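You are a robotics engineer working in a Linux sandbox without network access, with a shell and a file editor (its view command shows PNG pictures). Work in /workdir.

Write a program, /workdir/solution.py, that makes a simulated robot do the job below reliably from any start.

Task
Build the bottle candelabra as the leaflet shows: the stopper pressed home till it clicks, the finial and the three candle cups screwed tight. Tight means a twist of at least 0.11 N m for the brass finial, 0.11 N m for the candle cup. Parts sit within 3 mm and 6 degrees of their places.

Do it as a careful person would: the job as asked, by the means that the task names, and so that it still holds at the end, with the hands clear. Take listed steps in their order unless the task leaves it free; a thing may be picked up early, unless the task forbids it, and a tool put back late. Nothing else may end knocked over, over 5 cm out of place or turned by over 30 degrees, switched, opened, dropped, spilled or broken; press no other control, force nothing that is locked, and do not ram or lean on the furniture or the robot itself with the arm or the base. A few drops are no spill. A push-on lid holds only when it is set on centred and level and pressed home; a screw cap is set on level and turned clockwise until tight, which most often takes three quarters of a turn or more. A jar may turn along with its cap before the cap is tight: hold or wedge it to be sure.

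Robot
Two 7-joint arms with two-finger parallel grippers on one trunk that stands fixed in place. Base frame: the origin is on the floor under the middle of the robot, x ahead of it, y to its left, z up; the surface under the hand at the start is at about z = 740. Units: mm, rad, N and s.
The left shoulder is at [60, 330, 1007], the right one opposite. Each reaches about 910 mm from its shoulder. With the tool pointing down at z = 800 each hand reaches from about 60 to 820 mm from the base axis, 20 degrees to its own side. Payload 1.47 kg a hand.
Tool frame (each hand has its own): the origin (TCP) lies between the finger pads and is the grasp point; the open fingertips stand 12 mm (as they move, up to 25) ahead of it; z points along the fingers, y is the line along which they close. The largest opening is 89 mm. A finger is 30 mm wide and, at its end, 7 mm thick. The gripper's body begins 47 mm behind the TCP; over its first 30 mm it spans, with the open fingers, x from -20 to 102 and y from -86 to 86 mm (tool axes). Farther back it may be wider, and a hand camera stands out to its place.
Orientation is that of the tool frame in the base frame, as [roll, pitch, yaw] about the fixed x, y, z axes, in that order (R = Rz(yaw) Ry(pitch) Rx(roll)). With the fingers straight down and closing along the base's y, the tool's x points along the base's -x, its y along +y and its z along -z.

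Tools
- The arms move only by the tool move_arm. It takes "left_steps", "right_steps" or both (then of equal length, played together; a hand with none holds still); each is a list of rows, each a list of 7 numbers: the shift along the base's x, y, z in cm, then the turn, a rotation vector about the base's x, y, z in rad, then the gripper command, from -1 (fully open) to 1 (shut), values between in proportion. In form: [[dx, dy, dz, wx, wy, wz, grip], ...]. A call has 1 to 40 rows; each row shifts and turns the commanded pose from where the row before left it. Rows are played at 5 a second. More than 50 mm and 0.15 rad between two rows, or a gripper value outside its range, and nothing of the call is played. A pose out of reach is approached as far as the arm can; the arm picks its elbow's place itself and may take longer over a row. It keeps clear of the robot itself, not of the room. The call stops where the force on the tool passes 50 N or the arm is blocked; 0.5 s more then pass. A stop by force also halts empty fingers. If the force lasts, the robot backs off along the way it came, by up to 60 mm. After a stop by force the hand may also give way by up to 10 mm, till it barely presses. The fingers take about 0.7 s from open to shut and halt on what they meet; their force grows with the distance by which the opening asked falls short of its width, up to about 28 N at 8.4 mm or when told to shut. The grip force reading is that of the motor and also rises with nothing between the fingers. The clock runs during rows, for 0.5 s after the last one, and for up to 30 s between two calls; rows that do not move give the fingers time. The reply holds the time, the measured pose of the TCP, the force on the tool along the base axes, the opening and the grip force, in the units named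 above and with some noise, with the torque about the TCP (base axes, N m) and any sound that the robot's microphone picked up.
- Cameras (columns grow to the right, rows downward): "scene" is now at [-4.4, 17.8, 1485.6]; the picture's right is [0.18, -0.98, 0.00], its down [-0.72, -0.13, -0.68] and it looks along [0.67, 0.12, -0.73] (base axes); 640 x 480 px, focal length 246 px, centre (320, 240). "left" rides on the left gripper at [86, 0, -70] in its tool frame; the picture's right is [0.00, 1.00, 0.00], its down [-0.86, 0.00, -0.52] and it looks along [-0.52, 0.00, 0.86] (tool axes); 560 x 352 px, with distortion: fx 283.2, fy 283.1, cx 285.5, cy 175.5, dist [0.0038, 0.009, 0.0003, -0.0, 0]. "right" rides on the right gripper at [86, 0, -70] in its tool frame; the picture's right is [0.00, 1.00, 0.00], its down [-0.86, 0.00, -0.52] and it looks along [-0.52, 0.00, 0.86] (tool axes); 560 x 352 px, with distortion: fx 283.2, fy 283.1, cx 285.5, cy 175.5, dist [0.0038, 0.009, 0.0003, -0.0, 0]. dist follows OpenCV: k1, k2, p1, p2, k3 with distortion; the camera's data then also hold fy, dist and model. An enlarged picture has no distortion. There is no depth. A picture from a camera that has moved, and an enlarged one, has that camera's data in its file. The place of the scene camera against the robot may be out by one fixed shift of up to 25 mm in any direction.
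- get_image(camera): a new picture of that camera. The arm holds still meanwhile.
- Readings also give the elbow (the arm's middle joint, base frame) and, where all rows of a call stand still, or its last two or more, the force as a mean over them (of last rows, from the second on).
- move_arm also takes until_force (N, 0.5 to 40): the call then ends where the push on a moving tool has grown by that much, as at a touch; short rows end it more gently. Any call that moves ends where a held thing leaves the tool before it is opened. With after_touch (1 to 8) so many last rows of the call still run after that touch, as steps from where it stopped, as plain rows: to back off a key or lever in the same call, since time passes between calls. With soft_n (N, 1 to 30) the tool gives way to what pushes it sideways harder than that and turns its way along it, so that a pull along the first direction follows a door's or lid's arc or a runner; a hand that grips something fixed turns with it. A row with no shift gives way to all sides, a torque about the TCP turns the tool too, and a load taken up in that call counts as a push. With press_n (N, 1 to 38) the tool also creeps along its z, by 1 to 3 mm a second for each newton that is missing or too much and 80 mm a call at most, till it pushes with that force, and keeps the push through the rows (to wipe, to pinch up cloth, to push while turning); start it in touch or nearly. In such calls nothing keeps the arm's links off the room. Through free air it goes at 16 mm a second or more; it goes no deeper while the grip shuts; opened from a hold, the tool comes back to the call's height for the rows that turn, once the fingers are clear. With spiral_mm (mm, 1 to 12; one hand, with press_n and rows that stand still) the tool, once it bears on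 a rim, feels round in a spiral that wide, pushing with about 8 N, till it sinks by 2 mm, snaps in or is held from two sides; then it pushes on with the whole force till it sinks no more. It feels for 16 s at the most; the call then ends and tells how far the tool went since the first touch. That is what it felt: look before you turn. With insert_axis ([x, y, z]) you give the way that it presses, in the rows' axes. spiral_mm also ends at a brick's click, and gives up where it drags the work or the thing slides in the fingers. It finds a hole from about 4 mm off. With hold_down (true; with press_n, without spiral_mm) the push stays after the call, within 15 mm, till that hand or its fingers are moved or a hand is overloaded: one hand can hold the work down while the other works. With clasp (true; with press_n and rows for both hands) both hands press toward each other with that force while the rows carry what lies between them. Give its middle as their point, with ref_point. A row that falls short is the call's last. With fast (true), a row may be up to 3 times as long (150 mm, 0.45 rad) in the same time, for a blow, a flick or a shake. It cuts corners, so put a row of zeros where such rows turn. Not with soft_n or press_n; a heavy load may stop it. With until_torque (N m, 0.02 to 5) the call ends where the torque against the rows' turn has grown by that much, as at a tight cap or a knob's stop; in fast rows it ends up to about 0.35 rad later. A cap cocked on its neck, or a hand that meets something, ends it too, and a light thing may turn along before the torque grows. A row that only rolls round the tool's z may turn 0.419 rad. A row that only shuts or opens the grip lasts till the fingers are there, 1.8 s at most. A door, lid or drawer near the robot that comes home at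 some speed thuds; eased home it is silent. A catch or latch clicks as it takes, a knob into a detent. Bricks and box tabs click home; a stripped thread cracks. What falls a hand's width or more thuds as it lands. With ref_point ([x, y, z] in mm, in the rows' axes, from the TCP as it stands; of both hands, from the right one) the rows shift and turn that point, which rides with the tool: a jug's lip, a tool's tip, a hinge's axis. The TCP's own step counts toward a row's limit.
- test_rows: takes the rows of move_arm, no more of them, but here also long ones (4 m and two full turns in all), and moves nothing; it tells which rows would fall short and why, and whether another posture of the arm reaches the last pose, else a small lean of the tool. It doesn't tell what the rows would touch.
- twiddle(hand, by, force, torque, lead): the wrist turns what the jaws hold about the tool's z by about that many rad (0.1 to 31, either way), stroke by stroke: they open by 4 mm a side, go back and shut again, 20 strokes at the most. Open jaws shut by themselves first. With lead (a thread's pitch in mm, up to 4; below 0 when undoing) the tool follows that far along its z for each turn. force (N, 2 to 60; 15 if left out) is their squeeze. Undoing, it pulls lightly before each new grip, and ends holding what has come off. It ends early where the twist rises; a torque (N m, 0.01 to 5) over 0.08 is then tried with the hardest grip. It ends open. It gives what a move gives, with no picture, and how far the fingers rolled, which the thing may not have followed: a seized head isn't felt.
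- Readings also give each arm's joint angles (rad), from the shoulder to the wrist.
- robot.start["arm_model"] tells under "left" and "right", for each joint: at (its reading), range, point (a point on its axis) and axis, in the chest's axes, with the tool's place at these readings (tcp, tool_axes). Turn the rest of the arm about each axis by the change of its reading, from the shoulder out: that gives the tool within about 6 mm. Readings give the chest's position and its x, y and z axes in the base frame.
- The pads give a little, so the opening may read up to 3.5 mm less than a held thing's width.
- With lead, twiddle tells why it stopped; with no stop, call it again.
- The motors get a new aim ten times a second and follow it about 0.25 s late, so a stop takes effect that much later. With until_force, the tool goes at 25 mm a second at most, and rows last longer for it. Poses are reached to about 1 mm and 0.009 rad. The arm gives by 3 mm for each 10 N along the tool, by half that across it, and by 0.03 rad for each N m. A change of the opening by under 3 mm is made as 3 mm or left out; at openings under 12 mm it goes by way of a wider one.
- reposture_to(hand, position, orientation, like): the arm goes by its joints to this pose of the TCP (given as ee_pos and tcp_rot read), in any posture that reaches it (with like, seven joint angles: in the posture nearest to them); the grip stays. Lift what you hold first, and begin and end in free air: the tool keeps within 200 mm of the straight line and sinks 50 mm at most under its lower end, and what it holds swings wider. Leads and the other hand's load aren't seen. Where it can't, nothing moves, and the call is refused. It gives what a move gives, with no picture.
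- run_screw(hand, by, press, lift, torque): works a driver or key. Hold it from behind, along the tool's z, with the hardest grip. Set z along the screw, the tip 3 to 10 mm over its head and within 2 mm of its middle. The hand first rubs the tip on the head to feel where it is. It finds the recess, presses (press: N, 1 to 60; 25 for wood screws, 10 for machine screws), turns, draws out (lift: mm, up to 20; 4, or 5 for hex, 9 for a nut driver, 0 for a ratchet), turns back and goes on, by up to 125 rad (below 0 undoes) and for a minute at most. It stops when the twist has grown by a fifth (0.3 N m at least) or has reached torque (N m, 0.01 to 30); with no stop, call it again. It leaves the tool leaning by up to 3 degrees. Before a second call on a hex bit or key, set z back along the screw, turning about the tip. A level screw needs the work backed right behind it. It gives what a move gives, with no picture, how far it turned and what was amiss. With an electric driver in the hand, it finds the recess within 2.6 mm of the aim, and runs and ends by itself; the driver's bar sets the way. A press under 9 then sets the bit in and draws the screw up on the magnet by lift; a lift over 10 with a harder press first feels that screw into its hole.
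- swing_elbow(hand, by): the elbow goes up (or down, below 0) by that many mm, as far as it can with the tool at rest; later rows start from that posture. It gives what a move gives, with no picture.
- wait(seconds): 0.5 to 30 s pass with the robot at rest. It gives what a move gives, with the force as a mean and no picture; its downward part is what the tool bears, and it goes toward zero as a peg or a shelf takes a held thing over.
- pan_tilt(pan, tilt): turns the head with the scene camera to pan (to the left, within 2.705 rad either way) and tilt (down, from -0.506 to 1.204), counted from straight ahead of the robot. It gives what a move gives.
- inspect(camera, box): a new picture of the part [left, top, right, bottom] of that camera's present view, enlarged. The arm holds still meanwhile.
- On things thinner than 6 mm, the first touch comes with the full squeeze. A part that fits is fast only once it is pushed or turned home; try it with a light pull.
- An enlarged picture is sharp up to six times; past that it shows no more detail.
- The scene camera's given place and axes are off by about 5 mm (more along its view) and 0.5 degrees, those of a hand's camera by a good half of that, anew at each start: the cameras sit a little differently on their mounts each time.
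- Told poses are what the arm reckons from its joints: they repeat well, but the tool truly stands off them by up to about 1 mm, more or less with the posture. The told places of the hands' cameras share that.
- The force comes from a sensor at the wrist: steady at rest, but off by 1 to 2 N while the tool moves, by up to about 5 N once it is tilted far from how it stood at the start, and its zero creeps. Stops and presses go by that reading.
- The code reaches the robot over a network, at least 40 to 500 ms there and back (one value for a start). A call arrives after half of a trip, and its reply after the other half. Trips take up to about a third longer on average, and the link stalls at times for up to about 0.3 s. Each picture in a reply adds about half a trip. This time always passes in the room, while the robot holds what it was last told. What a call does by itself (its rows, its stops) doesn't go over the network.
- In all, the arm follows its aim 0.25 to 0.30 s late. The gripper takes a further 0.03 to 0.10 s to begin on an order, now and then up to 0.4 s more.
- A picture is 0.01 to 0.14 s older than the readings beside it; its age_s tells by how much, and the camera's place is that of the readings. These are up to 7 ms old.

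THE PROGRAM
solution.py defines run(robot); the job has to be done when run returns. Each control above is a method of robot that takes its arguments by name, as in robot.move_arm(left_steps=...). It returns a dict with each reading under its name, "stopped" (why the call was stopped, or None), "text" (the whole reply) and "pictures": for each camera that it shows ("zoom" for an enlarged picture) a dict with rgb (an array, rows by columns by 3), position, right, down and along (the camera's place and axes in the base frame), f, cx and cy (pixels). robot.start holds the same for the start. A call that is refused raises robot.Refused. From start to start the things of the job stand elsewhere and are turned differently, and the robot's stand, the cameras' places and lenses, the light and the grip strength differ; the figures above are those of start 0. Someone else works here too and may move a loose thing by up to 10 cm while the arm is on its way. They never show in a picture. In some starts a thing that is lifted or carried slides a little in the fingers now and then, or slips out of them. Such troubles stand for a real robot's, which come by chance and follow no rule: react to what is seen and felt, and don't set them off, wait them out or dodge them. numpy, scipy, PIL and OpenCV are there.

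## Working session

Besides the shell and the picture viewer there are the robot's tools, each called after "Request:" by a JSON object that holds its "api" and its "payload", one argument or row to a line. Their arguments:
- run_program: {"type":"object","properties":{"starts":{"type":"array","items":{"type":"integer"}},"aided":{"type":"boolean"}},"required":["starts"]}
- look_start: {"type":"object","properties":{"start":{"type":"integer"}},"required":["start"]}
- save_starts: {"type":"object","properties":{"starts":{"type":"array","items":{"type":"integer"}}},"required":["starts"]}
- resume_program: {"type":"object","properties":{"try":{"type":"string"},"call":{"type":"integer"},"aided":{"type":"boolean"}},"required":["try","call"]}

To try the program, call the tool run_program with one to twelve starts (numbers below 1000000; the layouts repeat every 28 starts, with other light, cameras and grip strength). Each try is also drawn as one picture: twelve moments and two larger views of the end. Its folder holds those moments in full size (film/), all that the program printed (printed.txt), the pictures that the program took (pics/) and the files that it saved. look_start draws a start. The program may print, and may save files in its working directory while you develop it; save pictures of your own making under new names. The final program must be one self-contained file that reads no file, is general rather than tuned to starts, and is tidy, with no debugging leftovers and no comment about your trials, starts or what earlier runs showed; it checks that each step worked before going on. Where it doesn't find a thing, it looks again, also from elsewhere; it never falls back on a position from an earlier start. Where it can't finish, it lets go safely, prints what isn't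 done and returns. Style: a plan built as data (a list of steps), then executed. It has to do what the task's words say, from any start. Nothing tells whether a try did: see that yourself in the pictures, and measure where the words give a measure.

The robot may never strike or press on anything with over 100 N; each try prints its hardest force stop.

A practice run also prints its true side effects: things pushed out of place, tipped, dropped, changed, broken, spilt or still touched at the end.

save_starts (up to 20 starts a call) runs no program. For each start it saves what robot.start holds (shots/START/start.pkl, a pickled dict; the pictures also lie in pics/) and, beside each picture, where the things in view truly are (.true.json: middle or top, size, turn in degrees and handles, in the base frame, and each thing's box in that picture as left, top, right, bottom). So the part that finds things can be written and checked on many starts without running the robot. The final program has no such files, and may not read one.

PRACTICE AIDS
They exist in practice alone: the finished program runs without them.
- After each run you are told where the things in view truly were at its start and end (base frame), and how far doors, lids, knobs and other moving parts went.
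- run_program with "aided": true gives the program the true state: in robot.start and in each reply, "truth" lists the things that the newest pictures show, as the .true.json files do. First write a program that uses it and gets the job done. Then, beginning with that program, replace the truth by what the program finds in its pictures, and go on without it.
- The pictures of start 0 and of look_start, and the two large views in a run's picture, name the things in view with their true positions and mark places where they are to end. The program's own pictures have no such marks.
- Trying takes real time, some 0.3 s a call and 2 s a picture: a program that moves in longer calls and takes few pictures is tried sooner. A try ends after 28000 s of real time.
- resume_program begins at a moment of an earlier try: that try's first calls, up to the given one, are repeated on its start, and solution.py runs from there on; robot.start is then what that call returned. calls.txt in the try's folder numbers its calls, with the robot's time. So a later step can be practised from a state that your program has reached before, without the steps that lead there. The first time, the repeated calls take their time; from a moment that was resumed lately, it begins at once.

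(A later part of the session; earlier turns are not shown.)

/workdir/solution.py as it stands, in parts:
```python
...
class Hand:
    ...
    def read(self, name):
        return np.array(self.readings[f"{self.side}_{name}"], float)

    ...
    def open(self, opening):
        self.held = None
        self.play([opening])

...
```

```bash
cd /workdir && cat src/55_handling*
```

```text
# ---------------------------------------------------------------- picking up and putting down

STANDOFF = 50.0
PICK_ROOMS = 24.0, 12.0
LEAST_TILT, MOST_TILT = -33.0, 68.0
SWINGS = 0, 30, -30


def facing(part):
    """The azimuth that a grip on the part has to follow."""
    if part.lies:
        return float(np.degrees(np.arctan2(part.axis[1], part.axis[0])))
    return part.yaw if part.shape is BRACKET else 0.0


def girth(part):
    """How wide the part is where it is gripped."""
    return 2 * part.shape.radius if part.lies else KINDS[part.shape].width


def grasp(part, azimuth, tilt):
    """The pose at which the shut fingers hold the part. Tilted fingers reach down to it with one corner."""
    kind, pose = KINDS[part.shape], Pose(part.p, azimuth, tilt)
    lowest = min(part.lowest, BOARD_TOP) + 1.2
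    if part.lies:
        waist = part.at(kind.waist)
        corners = np.array([[x, 0, finger_reach(girth(part))] for x in (-15, 15)]) @ pose.R.T
        p = level(waist) + (max(lowest, part.middle[2] - 14) - corners[:, 2].min()) * UP
        along = level(part.axis)
        return replace(pose, p=p - along * ((p + corners - waist) @ part.axis).min() / (along @ along))
    tip = part.at(kind.grip if part.stands else part.shape.height - kind.grip) - kind.before * heading(azimuth)
    pose = replace(pose, p=tip).no_lower_than(lowest)
    return pose.shifted(-pose.R @ [-15 * np.clip(tilt / 30, -1, 1), 0, finger_reach(kind.width)])


def best_rest(held):
    """The least lean at which a part so held can be put down, and the hand's tilt for that."""
    upright = upright_tilt(held)
    for lean in (0, *KINDS[held.shape].leans):
        for tilt in (wrap(upright - lean), wrap(upright + lean)):
            if LEAST_TILT - 5 <= tilt <= MOST_TILT + 5:
                return lean, float(np.clip(tilt, LEAST_TILT, MOST_TILT))
    return 180, float(np.clip(upright, LEAST_TILT, MOST_TILT))


@dataclass(eq=False)
class Grip:
    """A way to pick a part up; room is how much wider than it the fingers open."""
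    hand: Hand
    part: Body
    pose: Pose
    room: float


class Handling(Bench):
    """Gets loose parts into a hand, wherever and however they have come to rest."""

    def __init__(self, robot):
        super().__init__(robot)
        self.setbacks, self.failed_fetches = 0, 0

    @property
    def swing(self):
        """After a setback the hand comes from a little to the side."""
        return SWINGS[self.setbacks % len(SWINGS)]

    def free_grip(self, hand, part, tilt, azimuths=None):
        """The handiest grip at that tilt that is in reach and clear of the other things, or None."""
        liked = hand.bearing(part.p) + min(KINDS[part.shape].swing, 0) + self.swing
        if azimuths is None:
            azimuths = part.yaw + np.arange(-360, 361, 120) if part.shape is BRACKET else liked + np.arange(-120, 121, 15)
        poses = [grasp(part, azimuth, tilt) for azimuth in sorted(azimuths, key=lambda a: abs(a - liked))]
        poses = [pose for pose in poses if hand.reaches(pose) and hand.reaches(pose.shifted(STANDOFF * UP))]
        for room, clearance in ((PICK_ROOMS[0], 8), (PICK_ROOMS[0], 3), (PICK_ROOMS[1], 2)):
            for pose in poses:
                if self.headroom(hand, pose, girth(part) + room, clearance, None if part.lies else part) <= pose.p[2]:
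                    return Grip(hand, part, pose, room)
        return None

    def usual_grip(self, part):
        """The grip with which the part can be fitted, or None."""
        kind = KINDS[part.shape]
        return self.free_grip(self.hands[kind.side], part, kind.tilt) if part.stands else None

    def pick_up(self, grip):
        hand, part, name = grip.hand, grip.part, KINDS[grip.part.shape].name
        self.park(self.other(hand))
        self.travel(hand, grip.pose.shifted(STANDOFF * UP), girth(part) + grip.room)
        seen = self.locate(hand, part, LOOSE_SLACK, reach=8)
        if not seen:
            self.mistaken.append(part)
            raise Mishap(f"the {name} is not where it was seen")
        pose = grasp(seen, grip.pose.azimuth + wrap(facing(seen) - facing(part)), grip.pose.tilt)
        hand.settle(pose.shifted(STANDOFF * UP))
        if hand.descend(pose, 5, 6) > 3:
            raise Mishap(f"something is in the way to the {name}")
        between = self.locate(hand, seen, LOOSE_SLACK, reach=2.5)
        if not between or distance(between, seen) > 4:
            raise Mishap(f"the {name} is no longer between the fingers")
        hand.play([SHUT])
        if abs(hand.width - girth(part)) > 4:
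            raise Mishap(f"the fingers missed the {name}")
        hand.held = between.within(*hand.frame)
        self.loose.remove(part)
        self.mistaken.clear()

    def put_down(self, hand):
        """Sets the held part on a flat spot that another has left: upright if it can, else with its top to the robot."""
        self.park(self.other(hand))
        kind, (lean, tilt) = KINDS[hand.held.shape], best_rest(hand.held)
        spots = [home.p for home in self.homes if not (KINDS[home.shape].raised or KINDS[home.shape].sunk)]
        options = []
        for spot in spots or [hand.aim.p]:
            for swing in range(-180, 181, 20):
                pose = Pose(spot, hand.bearing(spot) + swing, tilt)
                load = hand.held.out_of(pose.p, pose.R)
                lowest = min(load.lowest, hand.discs(pose, hand.width)[:, 3].min() - 1)
                pose = pose.shifted(level(spot - load.middle) + (BOARD_TOP - lowest) * UP)
                if hand.reaches(pose) and hand.reaches(pose.shifted(STANDOFF * UP)):
                    blocked = max(self.headroom(hand, pose, hand.width + PICK_ROOMS[1], 15) - pose.p[2], 0)
                    awkward = 500 * load.axis @ heading(hand.bearing(spot)) if lean else abs(swing)
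                    options.append((blocked, awkward + np.linalg.norm(spot - SHOULDERS[kind.side]), pose))
        if not options:
            raise Mishap(f"there is no room for the {kind.name}")
        pose = min(options, key=lambda option: option[:2])[2]
        self.travel(hand, pose.shifted(25 * UP))
        hand.descend(pose.shifted(-1 * UP), 2, 3.5)
        self.loose.append(hand.load)
        hand.open(min(hand.width + PICK_ROOMS[1], WIDE_OPEN))

    def fetch(self, part):
        """Brings a part that is fallen or hard to get at to a free spot, and turns it as far upright as it can."""
        sides = [facing(part) + k + np.array([-360, 0, 360]) for k in (0, 180)] if part.lies else [None]
        grips = [self.free_grip(hand, part, tilt, azimuths) for tilt in (0, 42, MOST_TILT, LEAST_TILT)
                 for hand in sorted(self.hands.values(), key=lambda hand: abs(hand.bearing(part.p))) for azimuths in sides]
        grips = sorted(filter(None, grips), key=lambda grip: best_rest(part.within(grip.pose.p, grip.pose.R))[0])
        if not grips:
            raise Mishap(f"the {KINDS[part.shape].name} cannot be got at")
        grip = grips[self.failed_fetches % len(grips)]
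        self.failed_fetches += 1
        self.pick_up(grip)
        self.failed_fetches = 0
        grip.hand.lift(STANDOFF, 15)
        load = self.locate(grip.hand, grip.hand.load, HELD_SLACK)
        if load:
            grip.hand.held = load.within(*grip.hand.frame)
        self.put_down(grip.hand)

    def choose(self, shape):
        """The part of that shape that is easiest to get. One that has strayed is first seen from near."""
        if self.stale:
            self.survey()
        parts = [body for body in self.loose if body.shape is shape]
        if not parts:
            self.mistaken.clear()
            raise Mishap(f"no {KINDS[shape].name} is to be seen")
        part = min(parts, key=lambda body: (not self.usual_grip(body), distance(body, self.body("foot"))))
        if part.stands and any(home.shape is shape and distance(home, part) < 12 for home in self.homes):
            return part
        hand = min(self.hands.values(), key=lambda hand: abs(hand.bearing(part.p)))
        seen = self.look_over(hand, part, FALLEN_SLACK, 8, [part.flipped()], self.swing)
        if not seen:
            self.mistaken.append(part)
            raise Mishap(f"the {KINDS[shape].name} is not where it was seen")
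        self.loose[self.loose.index(part)] = seen = grounded(seen)
        return seen

    def take(self, shape):
        """Gets a part of that shape into the hand that fits it; gives that hand."""
        for _ in range(4):
            part = self.choose(shape)
            grip = self.usual_grip(part)
            if grip:
                self.pick_up(grip)
                return grip.hand
            self.fetch(part)
        raise Mishap(f"the {KINDS[shape].name} does not stand up")

    def recover(self):
        """Leaves both hands empty and clear, and has the loose parts sought anew."""
        for hand in sorted(self.hands.values(), key=lambda hand: hand is self.steadier):
            if hand.held:
                self.put_down(hand)
            elif hand.opening == SHUT and hand is not self.steadier:
                hand.open(min(hand.width + PICK_ROOMS[0], WIDE_OPEN))
            self.park(hand)
        self.stale = True
```

```bash
cd /workdir && cat src/60_job* src/70_plan*; cat dev/build.py dev/harness.py
```

```text
# ---------------------------------------------------------------- the job

ASIDE, HOVER = 32.0, 12.0
STROKE_ROOM = 12.0
NUDGES = (0, 0), (0, 0), (1.2, 0), (-1.2, 0), (0, 1.2), (0, -1.2), (2.4, 0), (-2.4, 0)
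MOST_PRESS = 38.0
TWIST_GUARD, TWIST_LEAST, TWIST_AIM = 0.12, 0.15, 0.19


class Job(Handling):
    """The steps of the plan. Each checks its own result and raises Mishap if that is wrong."""

    def calibrate(self):
        for hand in self.hands.values():
            hand.calibrate()

    def line_up(self, hand, name, attempt):
        """Sees the held part and its base from beside the base, then sets the one just over the other.

        Gives the pose at which the part would rest on its base; None if either wasn't seen.
        """
        place = PLACES[name]
        base = self.body(place.on)

        def holding_at(point):
            azimuth = hand.bearing(base.p) + KINDS[place.shape].swing
            if place.shape is BRACKET:
                azimuth -= wrap(hand.load.yaw + azimuth - hand.aim.azimuth, 120)
            return hand.pose_with_load_at(point, azimuth)

        away = heading(holding_at(base.p).azimuth + 180 + SWINGS[attempt % len(SWINGS)])
        self.travel(hand, holding_at(base.at(base.shape.height + HOVER) + ASIDE * away))
        if place.thread:
            self.steady(self.other(hand))
        load = self.locate(hand, hand.load, HELD_SLACK, reach=4 + attempt)
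        base = load and self.locate(hand, base, FITTED_SLACK, reach=5 + attempt)
        if not base:
            return None
        hand.held = load.within(*hand.frame)
        if place.on in self.anchors:
            self.anchor(place.on, base)
        mouth = base.at(base.shape.height) + turn(UP, hand.aim.azimuth) @ [*NUDGES[attempt], 0]
        hand.move(holding_at(mouth + HOVER * UP), 20)
        hand.settle(holding_at(mouth + 3.5 * UP))
        return holding_at(mouth - (base.shape.height - place.seat - place.play) * UP)

    def thread_catches(self, hand, free_push):
        """Bears lightly on the stud, gives the first stroke, and tries the hold with a light pull."""
        for _ in range(6):
            if hand.push - free_push > 1.2:
                break
            hand.lift(-1)
        about = hand.load.p
        hand.play(helix(hand.aim, self.sweep(hand, hand.aim, about)[0], about, PITCH))
        for _ in range(4):
            hand.lift(3, 1.5)
            if free_push - hand.push > 1.8:
                hand.ease()
                return True
        return False

    def note_fitted(self, name, seen):
        """Counts the part as built if it was seen on its place; tells whether it was."""
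        self.built = [other for other in self.built if other != name]
        if not seen or seen.lean > 6 or np.linalg.norm(level(seen.middle - self.body(name).middle)) > 6:
            return False
        self.built.append(name)
        if seen.shape is BRACKET:
            self.anchor(name, seen)
        return True

    def sits(self, name, side):
        """Looks with that side's hand whether the part is on its place."""
        part = self.body(name)
        variants = [part.shifted(PLACES[name].play * UP)]
        if part.shape is BRACKET:
            variants = [part.turned(turn(UP, yaw), part.p) for yaw in range(5, 120, 5)]
        return self.note_fitted(name, self.look_over(self.hands[side], part, FITTED_SLACK, 5, variants, self.swing))

    def set_on(self, name):
        """Sets a part on its base; one with a thread is turned till that has caught."""
        place = PLACES[name]
        kind = KINDS[place.shape]
        if self.setbacks and self.sits(name, kind.side):
            return
        hand = self.take(place.shape)
        for attempt in range(len(NUDGES)):
            pose = self.line_up(hand, name, attempt)
            free_push = hand.push
            if pose and hand.descend(pose, 1.5, 3.5) < 4.5 and (not place.thread or self.thread_catches(hand, free_push)):
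                break
        else:
            raise Mishap(f"the {kind.name} does not go onto its place")
        part = hand.load
        hand.open(kind.width + (STROKE_ROOM if place.thread else PICK_ROOMS[0]))
        if not self.note_fitted(name, self.locate(hand, part, HELD_SLACK)):
            raise Mishap(f"the {kind.name} does not sit on its place")

    def press_home(self, name):
        """Presses on the stopper's flange, with a fingertip on each side of its stud, till it clicks."""
        hand = self.hands[KINDS[STOPPER].side]
        straddle = 13.0
        stopper = self.body(name).shifted(PLACES[name].play * UP)
        azimuth = hand.bearing(stopper.p) + KINDS[STOPPER].swing + self.swing
        self.travel(hand, Pose(stopper.at(FLANGE_TOP + 8 + finger_reach(straddle)), azimuth, 0), 50, but=stopper)
        stopper = self.locate(hand, stopper, FITTED_SLACK)
        if not stopper:
            raise Mishap("the stopper is not to be seen in the bottle")
        touch = Pose(stopper.at(FLANGE_TOP + finger_reach(straddle)), azimuth, 0)
        hand.play([straddle])
        hand.settle(touch.shifted(5 * UP))
        free_push, clicked = hand.push, False
        for _ in range(16):
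            hand.lift(-3, 1.5)
            clicked = "snap" in hand.heard or "click" in hand.heard
            if clicked or hand.push - free_push > MOST_PRESS:
                break
        hand.move(touch.shifted(8 * UP), 6)
        if not clicked:
            raise Mishap("the stopper did not click")

    def sweep(self, hand, pose, about):
        """The least and the most azimuth between which a hand so posed can swing round about."""
        middle = hand.bearing(about)
        span = 55 if pose.tilt > 10 else 180
        reached = [a for a in middle + np.arange(-span, span + 1, 5) if hand.reaches(pose.swung_to(a, about))]
        if len(reached) < 4:
            raise Mishap("the thread is out of reach")
        return reached[0], reached[-1]

    def tighten(self, hand, about, last, opening):
        """Turns on in small steps till the twist is ample, and lets go; gives the twist that the part bore."""
        free_twist = twist = hand.twist(about)
        for azimuth in np.arange(hand.aim.azimuth, last, -4)[1:13]:
            hand.play(helix(hand.aim, azimuth, about, PITCH))
            twist = hand.twist(about)
            if twist - free_twist >= TWIST_AIM:
                break
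        hand.open(opening)
        return twist - hand.twist(about)

    def screw_tight(self, name):
        """Turns the part stroke by stroke while the other hand holds the bottle."""
        place = PLACES[name]
        kind = KINDS[place.shape]
        hand, opening = self.hands[kind.side], kind.width + STROKE_ROOM
        part = self.body(name).shifted(place.play * UP)
        if np.linalg.norm(hand.aim.p - part.p) > 60:
            self.travel(hand, grasp(part, hand.bearing(part.p) + kind.swing, kind.tilt), opening + 10)
        self.steady(self.other(hand))
        part = self.locate(hand, part, HELD_SLACK, variants=[self.body(name)])
        if not part:
            raise Mishap(f"the {kind.name} is not to be seen on its stud")
        hand.settle(grasp(part, hand.aim.azimuth, kind.tilt))
        about, grip = part.at(kind.grip), grasp(part, hand.aim.azimuth, kind.tilt)
        last, first = self.sweep(hand, grip, about)
        turned, twist = 0.0, 0.0
        while turned < 360 * (place.play / PITCH + 2):
            sunk = grip.swung_to(hand.aim.azimuth, about).shifted(-PITCH * turned / 360 * UP)
            hand.play([opening, *helix(sunk, first, about), SHUT])
            if abs(hand.width - kind.width) > 4:
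                raise Mishap(f"the fingers missed the {kind.name}")
            if twist < TWIST_GUARD:
                twist = TWIST_GUARD * hand.play(helix(hand.aim, last, about, PITCH), until_torque=TWIST_GUARD)
            else:
                twist = self.tighten(hand, about, last, opening)
            turned += first - hand.aim.azimuth
            if twist >= TWIST_LEAST:
                hand.play(helix(hand.aim, hand.bearing(about) + min(kind.swing, 0), about))
                return
        raise Mishap(f"the {kind.name} does not get tight")

    def square_bracket(self, side):
        """Turns the bottle till one arm of the bracket points away from the robot; that side's hand watches."""
        holder = self.other(self.hands[side])
        for _ in range(4):
            if not self.sits("bracket", side):
                self.built.append("bracket")
                raise Mishap("the bracket is not to be seen on the bottle")
            bracket = self.body("bracket")
            if abs(bracket.yaw) < 1.5:
                return
            self.steady(holder)
            holder.play(helix(holder.aim, holder.aim.azimuth - bracket.yaw, self.body("bottle").p))
            self.anchor("bracket", bracket.turned(turn(UP, -bracket.yaw), bracket.p))
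        raise Mishap("the bracket does not turn with the bottle")

    def check(self):
        """A last look at the candles; one that is missing is set in again. Then both hands go clear."""
        for name in (f"candle {n}" for n in ARMS):
            if not self.sits(name, KINDS[CANDLE].side):
                self.set_on(name)
        self.recover()


# ---------------------------------------------------------------- the plan

PLAN = [
    ("calibrate the hand cameras", Job.calibrate),
    ("find the foot and the parts", Job.survey),
    ("set the bottle into the foot", Job.set_on, "bottle"),
    ("set the stopper into the bottle", Job.set_on, "stopper"),
    ("press the stopper home", Job.press_home, "stopper"),
    ("set the bracket on the stopper", Job.set_on, "bracket"),
    ("start the finial on its thread", Job.set_on, "finial"),
    ("screw the finial tight", Job.screw_tight, "finial"),
    ("square the bracket for the pans", Job.square_bracket, "left"),
    *[(f"set pan {n} on its stud", Job.set_on, f"pan {n}") for n in ARMS],
    *[step for n in ARMS for step in ((f"start cup {n} on its thread", Job.set_on, f"cup {n}"),
                                      (f"screw cup {n} tight", Job.screw_tight, f"cup {n}"))],
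    ("square the bracket for the candles", Job.square_bracket, "right"),
    *[(f"stand candle {n} in its cup", Job.set_on, f"candle {n}") for n in ARMS],
    ("check the candelabra and go clear", Job.check),
]
TRIES = 8


def carry_out(job, words, action, *arguments):
    """Tries one step of the plan till it is done; tells whether it is."""
    for job.setbacks in range(TRIES):
        try:
            action(job, *arguments)
            return True
        except Mishap as mishap:
            print(f"Trying to {words}: {mishap}.")
        for _ in range(3):
            try:
                job.recover()
                break
            except Mishap as mishap:
                print(f"Going clear: {mishap}.")
    return False


def run(robot):
    job = Job(robot)
    for number, step in enumerate(PLAN):
        if not carry_out(job, *step):
            print("Not done:", "; ".join(words for words, *_ in PLAN[number:]) + ".")
            return
    print("The candelabra is built.")
import glob,sys
src=''.join(open(f).read() for f in sorted(glob.glob('/workdir/src/*.py')))
if len(sys.argv)>1:
    src+=open('/workdir/dev/harness.py').read()
    for a in sys.argv[2:]: src+='\n'+(open(a).read() if a.endswith('.py') else a)+'\n'
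open('/workdir/solution.py','w').write(src)


# ================================================================ DEV HARNESS
import pickle as _pk, os as _os, time as _time, traceback as _tb, json as _json
np.set_printoptions(precision=1, suppress=True, linewidth=250)
_real_run = run
_D = dict(n=0, looks=0, truth=[], t=0.0, job=None)
_NAMES = {v: k for k, v in dict(FOOT=FOOT, BOTTLE=BOTTLE, STOPPER=STOPPER, BRACKET=BRACKET, FINIAL=FINIAL, PAN=PAN, CUP=CUP, CANDLE=CANDLE, STUD=STUD).items()}
_TN = dict(FOOT='foot', BOTTLE='banded bottle', STOPPER='stopper', BRACKET='bracket', FINIAL='finial', PAN='drip pan', CUP='cup', CANDLE='red candle', STUD='bracket')
DEV = dict(stop_after=None, resume=None, save=True)
def _log(*a):
    with open('log.txt', 'a') as f: print(*a, file=f)
def _f(v, d=1): return '[' + ' '.join(f'{x:.{d}f}' for x in v) + ']'
def _dump(b): return b and (_NAMES.get(b.shape), b.p, b.R, b.match)
def _undump(t): return t and Body(globals()[t[0]], *t[1:])
def _true(body):
    nm = _NAMES.get(body.shape); c = [x for x in _D['truth'] if _TN[nm] in x['name']]
    if not c: return ''
    x = min(c, key=lambda x: np.linalg.norm(np.array(x['centre']) - body.middle)); p = np.array(x['centre'], float)
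    if nm in ('BRACKET', 'STUD'):
        p = p - 18 * heading(x['yaw'] + 90)
        if nm == 'STUD': p = min((p + ARM * heading(x['yaw'] + 90 + 120 * k) for k in range(3)), key=lambda q: np.linalg.norm(q - body.middle))
    return f" | true {_f(p[:2], 0)} z{_f(x['foot_top_z'], 0)} yaw {x.get('yaw')} tilt {x.get('tilt')}"
class _Proxy:
    def __init__(s, r): s.r = r; s.start = r.start; s.Refused = r.Refused
    def __getattr__(s, name):
        def call(**k):
            try: r = getattr(s.r, name)(**k)
            except s.r.Refused as e: _log('REFUSED', name, e, str(k)[:600]); raise
            _D['n'] += 1; _D['t'] = r.get('time', _D['t']); _D['last'] = r
            if r.get('truth'): _D['truth'] = r['truth']
            if name == 'move_arm':
                h = 'left' if 'left_steps' in k else 'right'; hand = _D['job'].hands[h]; rows = k[h + '_steps']
                p = np.array(r[h + '_ee_pos']); R = Rotation.from_euler('xyz', r[h + '_tcp_rot']).as_matrix()
                extra = [l[:120] for l in r['text'].split('\n') if not l.startswith(('left', 'right', 'chest', 'head', 'time', 'stopped'))]
                who = [f.name for f in _tb.extract_stack()[:-1] if f.name not in ('play', 'move', 'call', 'lift', 'open', 'wrapped')][-1]
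                _log(f"#{_D['n']} [{_D['t']:.0f}] {who} {h[0]}{len(rows)} p={_f(p)} e={_f(p - hand.aim.p)} az={np.degrees(np.arctan2(R[0,1],-R[1,1])):.1f} t={np.degrees(np.arctan2(R[2,0],-R[2,2])):.1f}",
                     f"F={_f(r[h+'_ft_force'])} T={_f(r[h+'_torque'],2)} w={r[h+'_width']}", (r['stopped'] or '')[11:90], *extra, _true(hand.held.out_of(p, R)) if hand.held else '')
            return r
        return call
_locate0 = Bench.locate
def _locate(s, hand, guess, slack, reach=4.0, variants=()):
    global SEEN
    least = SEEN; SEEN = -1; b = _locate0(s, hand, guess, slack, reach, variants); SEEN = least; _D['looks'] += 1; k = _D['looks']
    who = _tb.extract_stack()[-2].name; tool = b.within(*hand.frame)
    _log(f"   L{k} {who} {_NAMES[b.shape]} m={b.match:.2f}{' FAIL' * (b.match < least)} p={_f(b.p)} d={_f(b.p - guess.p)} lean={b.lean:.1f} yaw={b.yaw:.1f} tool={_f(tool.p)}{_true(b)}")
    if DEV['save']:
        pic = hand.readings['pictures']['zoom']; _os.makedirs('L', exist_ok=True)
        cv2.imwrite(f'L/{k}.png', np.asarray(pic['rgb'])[..., ::-1])
        _pk.dump(dict(f=pic['f'], cx=pic['cx'], cy=pic['cy'], frame=hand.frame, width=hand.width, camera=hand.camera, side=hand.side, who=who, guess=_dump(guess), fit=_dump(b), slack=slack, reach=reach,
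                      others=[_dump(o) for o in s.bodies(but=guess) if not (guess.shape is STUD and o.shape is BRACKET)] + ([_dump(hand.load)] if hand.held and hand.held.shape is not guess.shape else []), truth=_D['truth']), open(f'L/{k}.pkl', 'wb'))
    return b if b.match >= least else None
Bench.locate = _locate
_view0 = Hand.view
def _view(s, box, with_fingers=True):
    v = _view0(s, box, with_fingers)
    if any(box is b for b in LOOKOUT_BOXES):
        k = _D['S'] = _D.get('S', 0) + 1; pic = s.readings['pictures']['zoom']; _os.makedirs('L', exist_ok=True)
        if s.robot.start.get('truth') and box is LOOKOUT_BOXES[-1] and k <= 4: s.robot.get_image(camera=s.side)
        cv2.imwrite(f'L/S{k}.png', np.asarray(pic['rgb'])[..., ::-1])
        _pk.dump(dict(f=pic['f'], cx=pic['cx'], cy=pic['cy'], frame=s.frame, width=s.width, camera=s.camera, side=s.side, truth=_D['truth'], built=[_dump(_D['job'].body(n)) for n in _D['job'].built], names=list(_D['job'].built)), open(f'L/S{k}.pkl', 'wb'))
    return v
Hand.view = _view
_survey0 = Bench.survey
def _survey(s):
    t = _time.process_time(); _survey0(s)
    _log(f"   SURVEY (S{_D.get('S')}) cpu {_time.process_time() - t:.0f}")
    for b in s.loose: _log(f"      {_NAMES[b.shape]} m={b.match:.2f} p={_f(b.p)} lean={b.lean:.0f} yaw={b.yaw:.0f}{_true(b)}")
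Bench.survey = _survey
PLAN[1] = (PLAN[1][0], _survey)
_mi = Mishap.__init__
def _mishap(s, *a): _log('   MISHAP', *a); _mi(s, *a)
Mishap.__init__ = _mishap
def _state(job):
    return dict(loose=[_dump(b) for b in job.loose], built=list(job.built), anchors={k: _dump(b) for k, b in job.anchors.items()}, steadier=job.steadier and job.steadier.side, homes=[_dump(b) for b in job.homes], stale=job.stale,
                hands={k: dict(camera=h.camera, opening=h.opening, held=_dump(h.held), aim=(h.aim.p, h.aim.azimuth, h.aim.tilt), sent=h.sent) for k, h in job.hands.items()}, n=_D['n'])
def _restore(job, st):
    job.loose = [_undump(t) for t in st['loose']]; job.built = st['built']; job.anchors = {k: _undump(t) for k, t in st['anchors'].items()}; job.steadier = job.hands.get(st['steadier']); job.homes = [_undump(t) for t in st['homes']]; job.stale = st['stale']; _D['n'] = st['n']
    for k, h in job.hands.items():
        x = st['hands'][k]; h.camera, h.opening, h.held, h.aim, h.sent = x['camera'], x['opening'], _undump(x['held']), Pose(*x['aim']), x['sent']
_carry0 = carry_out
def carry_out(job, words, *rest):
    _D['job'] = job; k = [s[0] for s in PLAN].index(words)
    if DEV['resume']:
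        path, first = DEV['resume']
        if k < first: return True
        if k == first: _restore(job, _pk.load(open(f'{path}/L/state{k}.pkl', 'rb')))
    _os.makedirs('L', exist_ok=True); _pk.dump(_state(job), open(f'L/state{k}.pkl', 'wb'))
    _log(f"== {k} {words} (call {_D['n']}, t {_D['t']:.0f})")
    if DEV.get('hook'): DEV['hook'](job, k)
    ok = _carry0(job, words, *rest)
    if k == DEV['stop_after']: raise SystemExit
    return ok
def run(robot):
    open('log.txt', 'w').close()
    try: _real_run(_Proxy(robot))
    except SystemExit: pass
    except Exception: _log(_tb.format_exc()); print(_tb.format_exc()[-600:])
```

```bash
cd /workdir && python3 dev/build.py dev && python3 -c "import ast;ast.parse(open('solution.py').read())" && ls start0/pics
```

```text
000_left.json
000_left.png
000_right.json
000_right.png
000_scene.json
000_scene.png
```

View /workdir/start0/pics/000_scene.png

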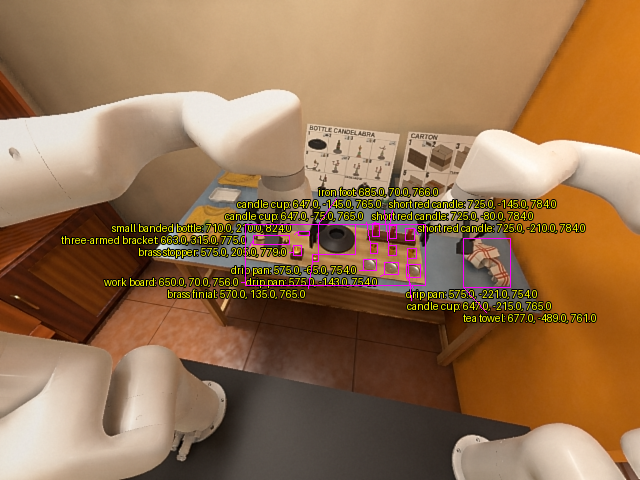

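Request:
{"api": "run_program", "payload": {
  "starts": [1,7,9,10],
  "aided": true
}}

```text
start 1: the program ran to its end; ended at 502 s after 208 calls; force stops 0; side effects: none; picture: runs/025_start1/film.png
truly, at the start (base frame, mm): small banded bottle middle [710.0, 210.0, 824.0], turned 0.0 degrees; three-armed bracket middle [663.0, 315.0, 775.0], turned -90.0 degrees; drip pan middle [575.0, -65.0, 754.0], turned 0.0 degrees; short red candle middle [725.0, -80.0, 784.0], turned 0.0 degrees; drip pan middle [575.0, -143.0, 754.0], turned 0.0 degrees; short red candle middle [725.0, -145.0, 784.0], turned 0.0 degrees; drip pan middle [575.0, -221.0, 754.0], turned 0.0 degrees; short red candle middle [725.0, -210.0, 784.0], turned 0.0 degrees; brass stopper middle [575.0, 205.0, 779.0], turned 0.0 degrees; brass finial middle [570.0, 135.0, 765.0], turned 0.0 degrees; candle cup middle [647.0, -75.0, 765.0], turned 0.0 degrees; candle cup middle [647.0, -145.0, 765.0], turned 0.0 degrees; candle cup middle [647.0, -215.0, 765.0], turned 0.0 degrees; work board middle [650.0, 70.0, 756.0], turned -90.0 degrees; iron foot middle [685.0, 70.0, 766.0], turned -90.0 degrees
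truly, at the end (base frame, mm): small banded bottle middle [686.0, 70.0, 834.0], turned -12.0 degrees; three-armed bracket middle [663.0, 315.0, 775.0], turned -90.0 degrees; drip pan middle [575.0, -65.0, 754.0], turned 0.0 degrees; short red candle middle [725.0, -80.0, 784.0], turned 0.0 degrees; drip pan middle [575.0, -143.0, 754.0], turned 0.0 degrees; short red candle middle [725.0, -145.0, 784.0], turned 0.0 degrees; drip pan middle [575.0, -221.0, 754.0], turned 0.0 degrees; short red candle middle [725.0, -210.0, 784.0], turned 0.0 degrees; brass stopper middle [686.0, 70.0, 915.0], turned 21.0 degrees; brass finial middle [570.0, 135.0, 765.0], turned 0.0 degrees; candle cup middle [647.0, -75.0, 765.0], turned 0.0 degrees; candle cup middle [647.0, -145.0, 765.0], turned 0.0 degrees; candle cup middle [647.0, -215.0, 765.0], turned 0.0 degrees; folded yellow t-shirt middle [668.0, 608.0, 771.0], turned -89.0 degrees; tea towel middle [677.0, -489.0, 761.0], its own corners [[565.0, -495.0, 741.0], [656.0, -537.0, 741.0], [805.0, -512.0, 741.0], [662.0, -516.0, 799.0]], 20% lying open; folded yellow t-shirt middle [679.0, 601.0, 750.0], turned -91.0 degrees
Trying to set the bracket on the stopper: the fingers missed the bracket.
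Trying to set the bracket on the stopper: the fingers missed the bracket.
Trying to set the bracket on the stopper: the fingers missed the bracket.
Trying to set the bracket on the stopper: the fingers missed the bracket.
Trying to set the bracket on the stopper: the fingers missed the bracket.
Trying to set the bracket on the stopper: the fingers missed the bracket.
Trying to set the bracket on the stopper: the fingers missed the bracket.
Trying to set the bracket on the stopper: the fingers missed the bracket.
Not done: set the bracket on the stopper; start the finial on its thread; screw the finial tight; square the bracket for the pans; set pan 1 on its stud; set pan 2 on its stud; set pan 3 on its stud; start cup 1 on its thread; screw cup 1 tight; start cup 2 on its thread; screw cup 2 tight; start cup 3 on its thread; screw cup 3 tight; square the bracket for the candles; stand candle 1 in its cup; stand candle 2 in its cup; stand candle 3 in its cup; check the candelabra and go clear.

start 7: the program ran to its end; ended at 644 s after 205 calls; force stops 0; side effects: none; picture: runs/025_start7/film.png
truly, at the start (base frame, mm): small banded bottle middle [710.0, 210.0, 824.0], turned 0.0 degrees; three-armed bracket middle [663.0, 315.0, 775.0], turned -90.0 degrees; drip pan middle [575.0, -65.0, 754.0], turned 0.0 degrees; short red candle middle [725.0, -80.0, 784.0], turned 0.0 degrees; drip pan middle [575.0, -143.0, 754.0], turned 0.0 degrees; short red candle middle [725.0, -145.0, 784.0], turned 0.0 degrees; drip pan middle [575.0, -221.0, 754.0], turned 0.0 degrees; short red candle middle [725.0, -210.0, 784.0], turned 0.0 degrees; brass stopper middle [575.0, 205.0, 779.0], turned 0.0 degrees; brass finial middle [570.0,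 135.0, 765.0], turned 0.0 degrees; candle cup middle [647.0, -75.0, 765.0], turned 0.0 degrees; candle cup middle [647.0, -145.0, 765.0], turned 0.0 degrees; candle cup middle [647.0, -215.0, 765.0], turned 0.0 degrees; work board middle [650.0, 70.0, 756.0], turned -90.0 degrees; iron foot middle [685.0, 70.0, 766.0], turned -90.0 degrees
truly, at the end (base frame, mm): small banded bottle middle [686.0, 69.0, 834.0], turned -13.0 degrees; three-armed bracket middle [663.0, 315.0, 775.0], turned -90.0 degrees; drip pan middle [575.0, -65.0, 754.0], turned 0.0 degrees; short red candle middle [725.0, -80.0, 784.0], turned 0.0 degrees; drip pan middle [575.0, -143.0, 754.0], turned 0.0 degrees; short red candle middle [725.0, -145.0, 784.0], turned 0.0 degrees; drip pan middle [575.0, -221.0, 754.0], turned 0.0 degrees; short red candle middle [725.0, -210.0, 784.0], turned 0.0 degrees; brass stopper middle [686.0, 69.0, 915.0], turned 5.0 degrees; brass finial middle [570.0, 135.0, 765.0], turned 0.0 degrees; candle cup middle [647.0, -75.0, 765.0], turned 0.0 degrees; candle cup middle [647.0, -145.0, 765.0], turned 0.0 degrees; candle cup middle [647.0, -215.0, 765.0], turned 0.0 degrees; folded yellow t-shirt middle [668.0, 608.0, 771.0], turned -89.0 degrees; tea towel middle [677.0, -489.0, 761.0], its own corners [[565.0, -495.0, 741.0], [656.0, -537.0, 741.0], [805.0, -512.0, 741.0], [662.0, -516.0, 799.0]], 20% lying open; folded yellow t-shirt middle [679.0, 601.0, 750.0], turned -91.0 degrees
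Trying to set the bracket on the stopper: the fingers missed the bracket.
Trying to set the bracket on the stopper: the fingers missed the bracket.
Trying to set the bracket on the stopper: the fingers missed the bracket.
Trying to set the bracket on the stopper: the fingers missed the bracket.
Trying to set the bracket on the stopper: the fingers missed the bracket.
Trying to set the bracket on the stopper: the fingers missed the bracket.
Trying to set the bracket on the stopper: the fingers missed the bracket.
Trying to set the bracket on the stopper: the fingers missed the bracket.
Not done: set the bracket on the stopper; start the finial on its thread; screw the finial tight; square the bracket for the pans; set pan 1 on its stud; set pan 2 on its stud; set pan 3 on its stud; start cup 1 on its thread; screw cup 1 tight; start cup 2 on its thread; screw cup 2 tight; start cup 3 on its thread; screw cup 3 tight; square the bracket for the candles; stand candle 1 in its cup; stand candle 2 in its cup; stand candle 3 in its cup; check the candelabra and go clear.

start 9: the program ran to its end; ended at 517 s after 214 calls; force stops 0; side effects: none; picture: runs/025_start9/film.png
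truly, at the start (base frame, mm): small banded bottle middle [710.0, 210.0, 824.0], turned 0.0 degrees; three-armed bracket middle [663.0, 315.0, 775.0], turned -90.0 degrees; drip pan middle [575.0, -65.0, 754.0], turned 0.0 degrees; short red candle middle [725.0, -80.0, 784.0], turned 0.0 degrees; drip pan middle [575.0, -143.0, 754.0], turned 0.0 degrees; short red candle middle [725.0, -145.0, 784.0], turned 0.0 degrees; drip pan middle [575.0, -221.0, 754.0], turned 0.0 degrees; short red candle middle [725.0, -210.0, 784.0], turned 0.0 degrees; brass stopper middle [575.0, 205.0, 779.0], turned 0.0 degrees; brass finial middle [570.0, 135.0, 765.0], turned 0.0 degrees; candle cup middle [647.0, -75.0, 765.0], turned 0.0 degrees; candle cup middle [647.0, -145.0, 765.0], turned 0.0 degrees; candle cup middle [647.0, -215.0, 765.0], turned 0.0 degrees; work board middle [650.0, 70.0, 756.0], turned -90.0 degrees; iron foot middle [685.0, 70.0, 766.0], turned -90.0 degrees
truly, at the end (base frame, mm): small banded bottle middle [686.0, 70.0, 834.0], turned -12.0 degrees; three-armed bracket middle [663.0, 315.0, 775.0], turned -90.0 degrees; drip pan middle [575.0, -65.0, 754.0], turned 0.0 degrees; short red candle middle [725.0, -80.0, 784.0], turned 0.0 degrees; drip pan middle [575.0, -143.0, 754.0], turned 0.0 degrees; short red candle middle [725.0, -145.0, 784.0], turned 0.0 degrees; drip pan middle [575.0, -221.0, 754.0], turned 0.0 degrees; short red candle middle [725.0, -210.0, 784.0], turned 0.0 degrees; brass stopper middle [686.0, 70.0, 915.0], turned 6.0 degrees; brass finial middle [570.0, 135.0, 765.0], turned 0.0 degrees; candle cup middle [647.0, -75.0, 765.0], turned 0.0 degrees; candle cup middle [647.0, -145.0, 765.0], turned 0.0 degrees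; candle cup middle [647.0, -215.0, 765.0], turned 0.0 degrees; folded yellow t-shirt middle [668.0, 608.0, 771.0], turned -89.0 degrees; tea towel middle [677.0, -489.0, 761.0], its own corners [[565.0, -495.0, 741.0], [656.0, -537.0, 741.0], [805.0, -512.0, 741.0], [662.0, -516.0, 799.0]], 20% lying open; folded yellow t-shirt middle [679.0, 601.0, 750.0], turned -91.0 degrees
Trying to set the bracket on the stopper: the fingers missed the bracket.
Trying to set the bracket on the stopper: the fingers missed the bracket.
Trying to set the bracket on the stopper: the fingers missed the bracket.
Trying to set the bracket on the stopper: the fingers missed the bracket.
Trying to set the bracket on the stopper: the fingers missed the bracket.
Trying to set the bracket on the stopper: the fingers missed the bracket.
Trying to set the bracket on the stopper: the fingers missed the bracket.
Trying to set the bracket on the stopper: the fingers missed the bracket.
Not done: set the bracket on the stopper; start the finial on its thread; screw the finial tight; square the bracket for the pans; set pan 1 on its stud; set pan 2 on its stud; set pan 3 on its stud; start cup 1 on its thread; screw cup 1 tight; start cup 2 on its thread; screw cup 2 tight; start cup 3 on its thread; screw cup 3 tight; square the bracket for the candles; stand candle 1 in its cup; stand candle 2 in its cup; stand candle 3 in its cup; check the candelabra and go clear.

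start 10: the program ran to its end; ended at 524 s after 211 calls; force stops 0; side effects: none; picture: runs/025_start10/film.png
truly, at the start (base frame, mm): small banded bottle middle [710.0, 210.0, 824.0], turned 0.0 degrees; three-armed bracket middle [663.0, 315.0, 775.0], turned -90.0 degrees; drip pan middle [575.0, -65.0, 754.0], turned 0.0 degrees; short red candle middle [725.0, -80.0, 784.0], turned 0.0 degrees; drip pan middle [575.0, -143.0, 754.0], turned 0.0 degrees; short red candle middle [725.0, -145.0, 784.0], turned 0.0 degrees; drip pan middle [575.0, -221.0, 754.0], turned 0.0 degrees; short red candle middle [725.0, -210.0, 784.0], turned 0.0 degrees; brass stopper middle [575.0, 205.0, 779.0], turned 0.0 degrees; brass finial middle [570.0, 135.0, 765.0], turned 0.0 degrees; candle cup middle [647.0, -75.0, 765.0], turned 0.0 degrees; candle cup middle [647.0, -145.0, 765.0], turned 0.0 degrees; candle cup middle [647.0, -215.0, 765.0], turned 0.0 degrees; work board middle [650.0, 70.0, 756.0], turned -90.0 degrees; iron foot middle [685.0, 70.0, 766.0], turned -90.0 degrees
truly, at the end (base frame, mm): small banded bottle middle [685.0, 70.0, 834.0], turned -12.0 degrees; three-armed bracket middle [663.0, 315.0, 775.0], turned -90.0 degrees; drip pan middle [575.0, -65.0, 754.0], turned 0.0 degrees; short red candle middle [725.0, -80.0, 784.0], turned 0.0 degrees; drip pan middle [575.0, -143.0, 754.0], turned 0.0 degrees; short red candle middle [725.0, -145.0, 784.0], turned 0.0 degrees; drip pan middle [575.0, -221.0, 754.0], turned 0.0 degrees; short red candle middle [725.0, -210.0, 784.0], turned 0.0 degrees; brass stopper middle [685.0, 70.0, 915.0], turned 5.0 degrees; brass finial middle [570.0, 135.0, 765.0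], turned 0.0 degrees; candle cup middle [647.0, -75.0, 765.0], turned 0.0 degrees; candle cup middle [647.0, -145.0, 765.0], turned 0.0 degrees; candle cup middle [647.0, -215.0, 765.0], turned 0.0 degrees; folded yellow t-shirt middle [668.0, 608.0, 771.0], turned -89.0 degrees; tea towel middle [677.0, -489.0, 761.0], its own corners [[565.0, -495.0, 741.0], [656.0, -537.0, 741.0], [805.0, -512.0, 741.0], [662.0, -516.0, 799.0]], 20% lying open; folded yellow t-shirt middle [679.0, 601.0, 750.0], turned -91.0 degrees
Trying to set the bracket on the stopper: the fingers missed the bracket.
Trying to set the bracket on the stopper: the fingers missed the bracket.
Trying to set the bracket on the stopper: the fingers missed the bracket.
Trying to set the bracket on the stopper: the fingers missed the bracket.
Trying to set the bracket on the stopper: the fingers missed the bracket.
Trying to set the bracket on the stopper: the fingers missed the bracket.
Trying to set the bracket on the stopper: the fingers missed the bracket.
Trying to set the bracket on the stopper: the fingers missed the bracket.
Not done: set the bracket on the stopper; start the finial on its thread; screw the finial tight; square the bracket for the pans; set pan 1 on its stud; set pan 2 on its stud; set pan 3 on its stud; start cup 1 on its thread; screw cup 1 tight; start cup 2 on its thread; screw cup 2 tight; start cup 3 on its thread; screw cup 3 tight; square the bracket for the candles; stand candle 1 in its cup; stand candle 2 in its cup; stand candle 3 in its cup; check the candelabra and go clear.
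```

```bash
cd /workdir && grep -n "==" runs/025_start1/log.txt; awk '/== 5/{f=1} f' runs/025_start1/log.txt | head -40 | cut -c1-220; grep -n -A14 "== 5" runs/024_start1/log.txt runs/023_start1/log.txt | cut -c1-220 | head -40
```

```text
1:== 0 calibrate the hand cameras (call 0, t 0)
4:== 1 find the foot and the parts (call 4, t 2)
21:== 2 set the bottle into the foot (call 12, t 14)
43:== 3 set the stopper into the bottle (call 33, t 74)
64:== 4 press the stopper home (call 53, t 102)
81:== 5 set the bracket on the stopper (call 69, t 118)
== 5 set the bracket on the stopper (call 69, t 118)
#70 [122] travel l19 p=[608.6 314.2 828.3] e=[-1.2 -0.1 -1.3] az=-0.0 t=-0.3 F=[-0.1 0.1 0.3] T=[0.00 -0.02 0.00] w=30.0  
   L12 pick_up BRACKET m=0.91 p=[643.9 315.3 755.5] d=[0.1 1.0 -1.1] lean=0.2 yaw=0.3 tool=[35.6 -1.0 72.6] | true [645 315] z[756 794] yaw -90.0 tilt 0
#72 [124] settle l1 p=[608.4 315.3 827.6] e=[-1.5 0.1 -0.9] az=0.5 t=-0.3 F=[0.1 -0.1 0.0] T=[0.02 0.01 0.00] w=30.0  
#73 [125] settle l1 p=[610.7 315.4 828.8] e=[0.8 0.2 0.3] az=-0.0 t=-0.3 F=[0.0 -0.1 -0.1] T=[0.02 0.01 0.00] w=30.0  
#74 [126] settle l1 p=[609.8 315.1 828.9] e=[-0.1 -0.1 0.4] az=0.5 t=0.2 F=[-0.1 0.0 -0.1] T=[0.02 -0.01 0.00] w=30.0  
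#75 [129] descend l11 p=[609.3 314.9 777.9] e=[-0.6 -0.3 -0.6] az=-0.0 t=0.2 F=[0.0 0.1 0.1] T=[0.00 0.00 0.01] w=30.0  
   L13 pick_up BRACKET m=0.89 p=[643.8 315.2 756.3] d=[-0.0 -0.1 0.8] lean=1.0 yaw=0.2 tool=[34.5 -0.5 21.7] | true [645 315] z[756 794] yaw -90.0 tilt 0
#77 [131] pick_up l1 p=[609.3 314.9 778.1] e=[-0.6 -0.3 -0.4] az=-0.0 t=0.2 F=[0.1 0.0 0.1] T=[0.02 0.01 0.00] w=0.0  
   MISHAP the fingers missed the bracket
#78 [132] recover l1 p=[609.3 314.8 778.1] e=[-0.6 -0.4 -0.4] az=-0.0 t=0.2 F=[0.0 0.1 0.2] T=[0.00 0.00 0.01] w=24.2  
#79 [135] travel l12 p=[419.3 439.4 1039.8] e=[-0.7 -0.6 -0.2] az=-0.3 t=42.2 F=[-0.2 0.2 0.3] T=[0.02 -0.03 -0.01] w=24.2  
#80 [140] travel l13 p=[621.7 62.1 1086.0] e=[-1.1 -0.8 -0.3] az=7.3 t=41.9 F=[-0.2 0.0 0.2] T=[0.03 -0.02 0.01] w=88.9  
   L14 look_over BRACKET m=0.26 FAIL p=[683.4 70.3 920.8] d=[-0.9 -0.7 -0.0] lean=0.1 yaw=55.1 tool=[-64.0 -0.5 164.5] | true [645 315] z[756 794] yaw -90.0 tilt 0
#82 [145] travel l7 p=[485.0 229.8 1030.2] e=[0.0 -0.2 0.2] az=-0.2 t=42.2 F=[-0.2 0.0 0.2] T=[0.03 -0.02 0.02] w=88.9  
#83 [147] travel r7 p=[485.2 -129.6 1029.7] e=[0.2 0.4 -0.3] az=0.1 t=41.8 F=[-0.7 0.0 0.3] T=[0.00 -0.05 0.01] w=88.9  
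   SURVEY (S8) cpu 28
      BRACKET m=0.94 p=[644.0 313.9 756.3] lean=0 yaw=0 | true [645 315] z[756 794] yaw -90.0 tilt 0
      FINIAL m=0.87 p=[573.2 138.9 748.9] lean=0 yaw=0 | true [570 135] z[749 781] yaw 0.0 tilt 0
      PAN m=1.00 p=[577.2 -62.8 748.9] lean=0 yaw=0 | true [575 -65] z[749 760] yaw 0.0 tilt 0
      PAN m=0.98 p=[576.8 -141.2 749.1] lean=0 yaw=-0 | true [575 -143] z[749 760] yaw 0.0 tilt 0
      PAN m=0.83 p=[575.9 -219.1 748.7] lean=0 yaw=-0 | true [575 -221] z[749 760] yaw 0.0 tilt 0
      CUP m=0.98 p=[646.4 -145.7 748.6] lean=0 yaw=-0 | true [647 -145] z[749 782] yaw 0.0 tilt 0
      CUP m=0.97 p=[647.9 -213.5 748.7] lean=1 yaw=-0 | true [647 -215] z[749 782] yaw 0.0 tilt 0
      CUP m=0.97 p=[649.0 -73.1 748.8] lean=1 yaw=0 | true [647 -75] z[749 782] yaw 0.0 tilt 0
      CANDLE m=0.97 p=[727.2 -78.8 748.5] lean=0 yaw=0 | true [725 -80] z[749 819] yaw 0.0 tilt 0
      CANDLE m=0.92 p=[726.7 -144.3 748.4] lean=0 yaw=0 | true [725 -145] z[749 819] yaw 0.0 tilt 0
      CANDLE m=0.92 p=[725.9 -209.4 748.4] lean=0 yaw=0 | true [725 -210] z[749 819] yaw 0.0 tilt 0
#88 [178] travel r7 p=[419.3 -340.0 1039.9] e=[-0.7 0.0 -0.1] az=-0.0 t=42.1 F=[-0.6 0.0 0.3] T=[0.01 -0.02 0.01] w=88.9  
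#89 [181] travel l9 p=[609.9 313.9 828.7] e=[-0.1 0.0 -0.6] az=-0.1 t=0.1 F=[0.4 0.2 -0.3] T=[-0.03 0.06 0.02] w=30.8  
   L15 pick_up BRACKET m=0.93 p=[644.0 315.2 755.7] d=[-0.0 1.3 -0.6] lean=0.4 yaw=0.2 tool=[33.9 -1.9 73.1] | true [645 315] z[756 794] yaw -90.0 tilt 0
#91 [182] settle l1 p=[610.2 314.4 828.3] e=[0.2 -0.6 -0.4] az=-0.1 t=0.2 F=[-0.2 0.3 0.1] T=[-0.04 -0.03 0.00] w=30.8  
#92 [183] settle l1 p=[609.9 315.0 828.8] e=[-0.1 -0.0 0.1] az=0.4 t=0.2 F=[-0.3 0.1 0.0] T=[-0.01 -0.04 0.00] w=30.8  
#93 [186] descend l11 p=[609.3 315.4 778.5] e=[-0.7 0.4 -0.2] az=0.4 t=-0.3 F=[-0.2 0.0 0.2] T=[-0.01 -0.02 0.01] w=30.8  
   L16 pick_up BRACKET m=0.93 p=[643.8 315.4 756.2] d=[-0.1 0.3 0.5] lean=0.9 yaw=0.2 tool=[34.7 0.0 22.1] | true [645 315] z[756 794] yaw -90.0 tilt 0
#95 [187] pick_up l1 p=[609.3 315.2 778.5] e=[-0.7 0.2 -0.2] az=0.4 t=-0.3 F=[-0.3 0.2 0.3] T=[-0.03 -0.04 0.00] w=0.0  
   MISHAP the fingers missed the bracket
#96 [189] recover l1 p=[609.3 315.2 778.5] e=[-0.7 0.2 -0.2] az=0.4 t=-0.3 F=[-0.2 0.2 0.3] T=[-0.04 -0.03 0.00] w=24.2  
#97 [192] travel l12 p=[419.5 439.6 1040.1] e=[-0.5 -0.4 0.1] az=0.2 t=41.9 F=[-0.2 0.0 0.0] T=[0.01 -0.04 0.01] w=24.2  
#98 [196] travel l12 p=[646.1 121.1 1085.6] e=[-0.5 0.9 -0.7] az=-52.4 t=41.6 F=[-0.2 0.0 0.3] T=[0.06 -0.05 0.05] w=88.9  
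runs/024_start1/log.txt:99:== 5 set the bracket on the stopper (call 76, t 146)
runs/024_start1/log.txt-100-#77 [151] travel l19 p=[628.0 343.0 829.3] e=[0.9 -0.8 0.1] az=-60.0 t=-0.1 F=[-0.2 -0.1 0.2] T=[0.02 -0.02 0.01] w=30.0  
runs/024_start1/log.txt-101-   L13 pick_up BRACKET m=0.95 p=[644.4 315.6 755.9] d=[0.2 1.2 -0.3] lean=0.3 yaw=0.2 tool=[32.0 -0.5 73.4] | true [645 315] z[756 794] yaw -90.0 tilt 0
runs/024_start1/log.txt-102-#79 [152] settle l1 p=[627.8 344.3 829.5] e=[0.5 -0.7 0.6] az=-60.0 t=-0.1 F=[-0.2 -0.1 0.1] T=[0.02 -0.02 0.01] w=30.0  
runs/024_start1/log.txt-103-#80 [153] settle l1 p=[627.5 345.9 828.6] e=[0.2 0.9 -0.3] az=-59.4 t=0.3 F=[0.0 0.5 -0.3] T=[-0.06 0.00 0.01] w=30.0  
runs/024_start1/log.txt-104-#81 [154] settle l1 p=[626.5 344.3 828.4] e=[-0.8 -0.7 -0.5] az=-59.9 t=-0.1 F=[-0.3 0.0 0.0] T=[0.01 -0.04 0.01] w=30.0  
runs/024_start1/log.txt-105-#82 [154] settle l1 p=[628.0 345.0 830.1] e=[0.7 -0.0 1.2] az=-59.9 t=-0.1 F=[-0.1 -0.1 0.1] T=[0.02 -0.02 0.01] w=30.0  
runs/024_start1/log.txt-106-#83 [157] descend l11 p=[627.0 345.2 778.1] e=[-0.3 0.2 -0.8] az=-59.9 t=0.3 F=[-0.2 -0.1 0.1] T=[0.02 -0.02 0.01] w=30.0  
runs/024_start1/log.txt-107-   L14 pick_up BRACKET m=0.88 p=[644.5 315.9 755.9] d=[0.1 0.3 0.0] lean=0.3 yaw=0.2 tool=[34.0 -0.5 22.4] | true [645 315] z[756 794] yaw -90.0 tilt 0
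runs/024_start1/log.txt-108-#85 [159] pick_up l1 p=[626.9 345.2 778.4] e=[-0.4 0.2 -0.5] az=-59.9 t=0.3 F=[-0.4 0.0 0.1] T=[0.02 -0.02 0.01] w=6.6  
runs/024_start1/log.txt-109-#86 [162] travel l11 p=[650.6 127.0 976.6] e=[-0.1 -0.6 -0.6] az=-60.0 t=0.7 F=[-0.1 0.2 -1.3] T=[0.03 0.02 0.01] w=6.6   | true [668 97] z[954 993] yaw -90.0 tilt 0
runs/024_start1/log.txt-110-   L15 line_up BRACKET m=0.81 p=[667.8 97.3 954.7] d=[-0.3 -0.3 0.3] lean=0.5 yaw=0.3 tool=[34.1 -0.2 22.3] | true [668 97] z[954 993] yaw -90.0 tilt 0
runs/024_start1/log.txt-111-   L16 line_up STOPPER m=0.90 p=[685.4 69.9 886.6] d=[1.1 -0.5 -0.4] lean=0.2 yaw=0.0 tool=[65.7 -2.2 90.8] | true [686 70] z[887 943] yaw 21.0 tilt 0
runs/024_start1/log.txt-112-#89 [165] line_up l2 p=[668.6 100.7 975.7] e=[0.2 0.9 -0.7] az=-60.0 t=0.7 F=[-0.2 0.3 -1.1] T=[0.01 -0.01 0.01] w=6.6   | true [686 70] z[953 993] yaw -90.0 tilt 0
runs/024_start1/log.txt-113-#90 [166] settle l1 p=[668.5 100.0 967.3] e=[0.0 0.1 -0.6] az=-60.6 t=0.7 F=[-0.1 0.1 -1.1] T=[0.03 0.01 0.01] w=6.6   | true [686 69] z[944 984] yaw -91.0 tilt 0grep: runs/023_start1/log.txt: No such file or directory
```

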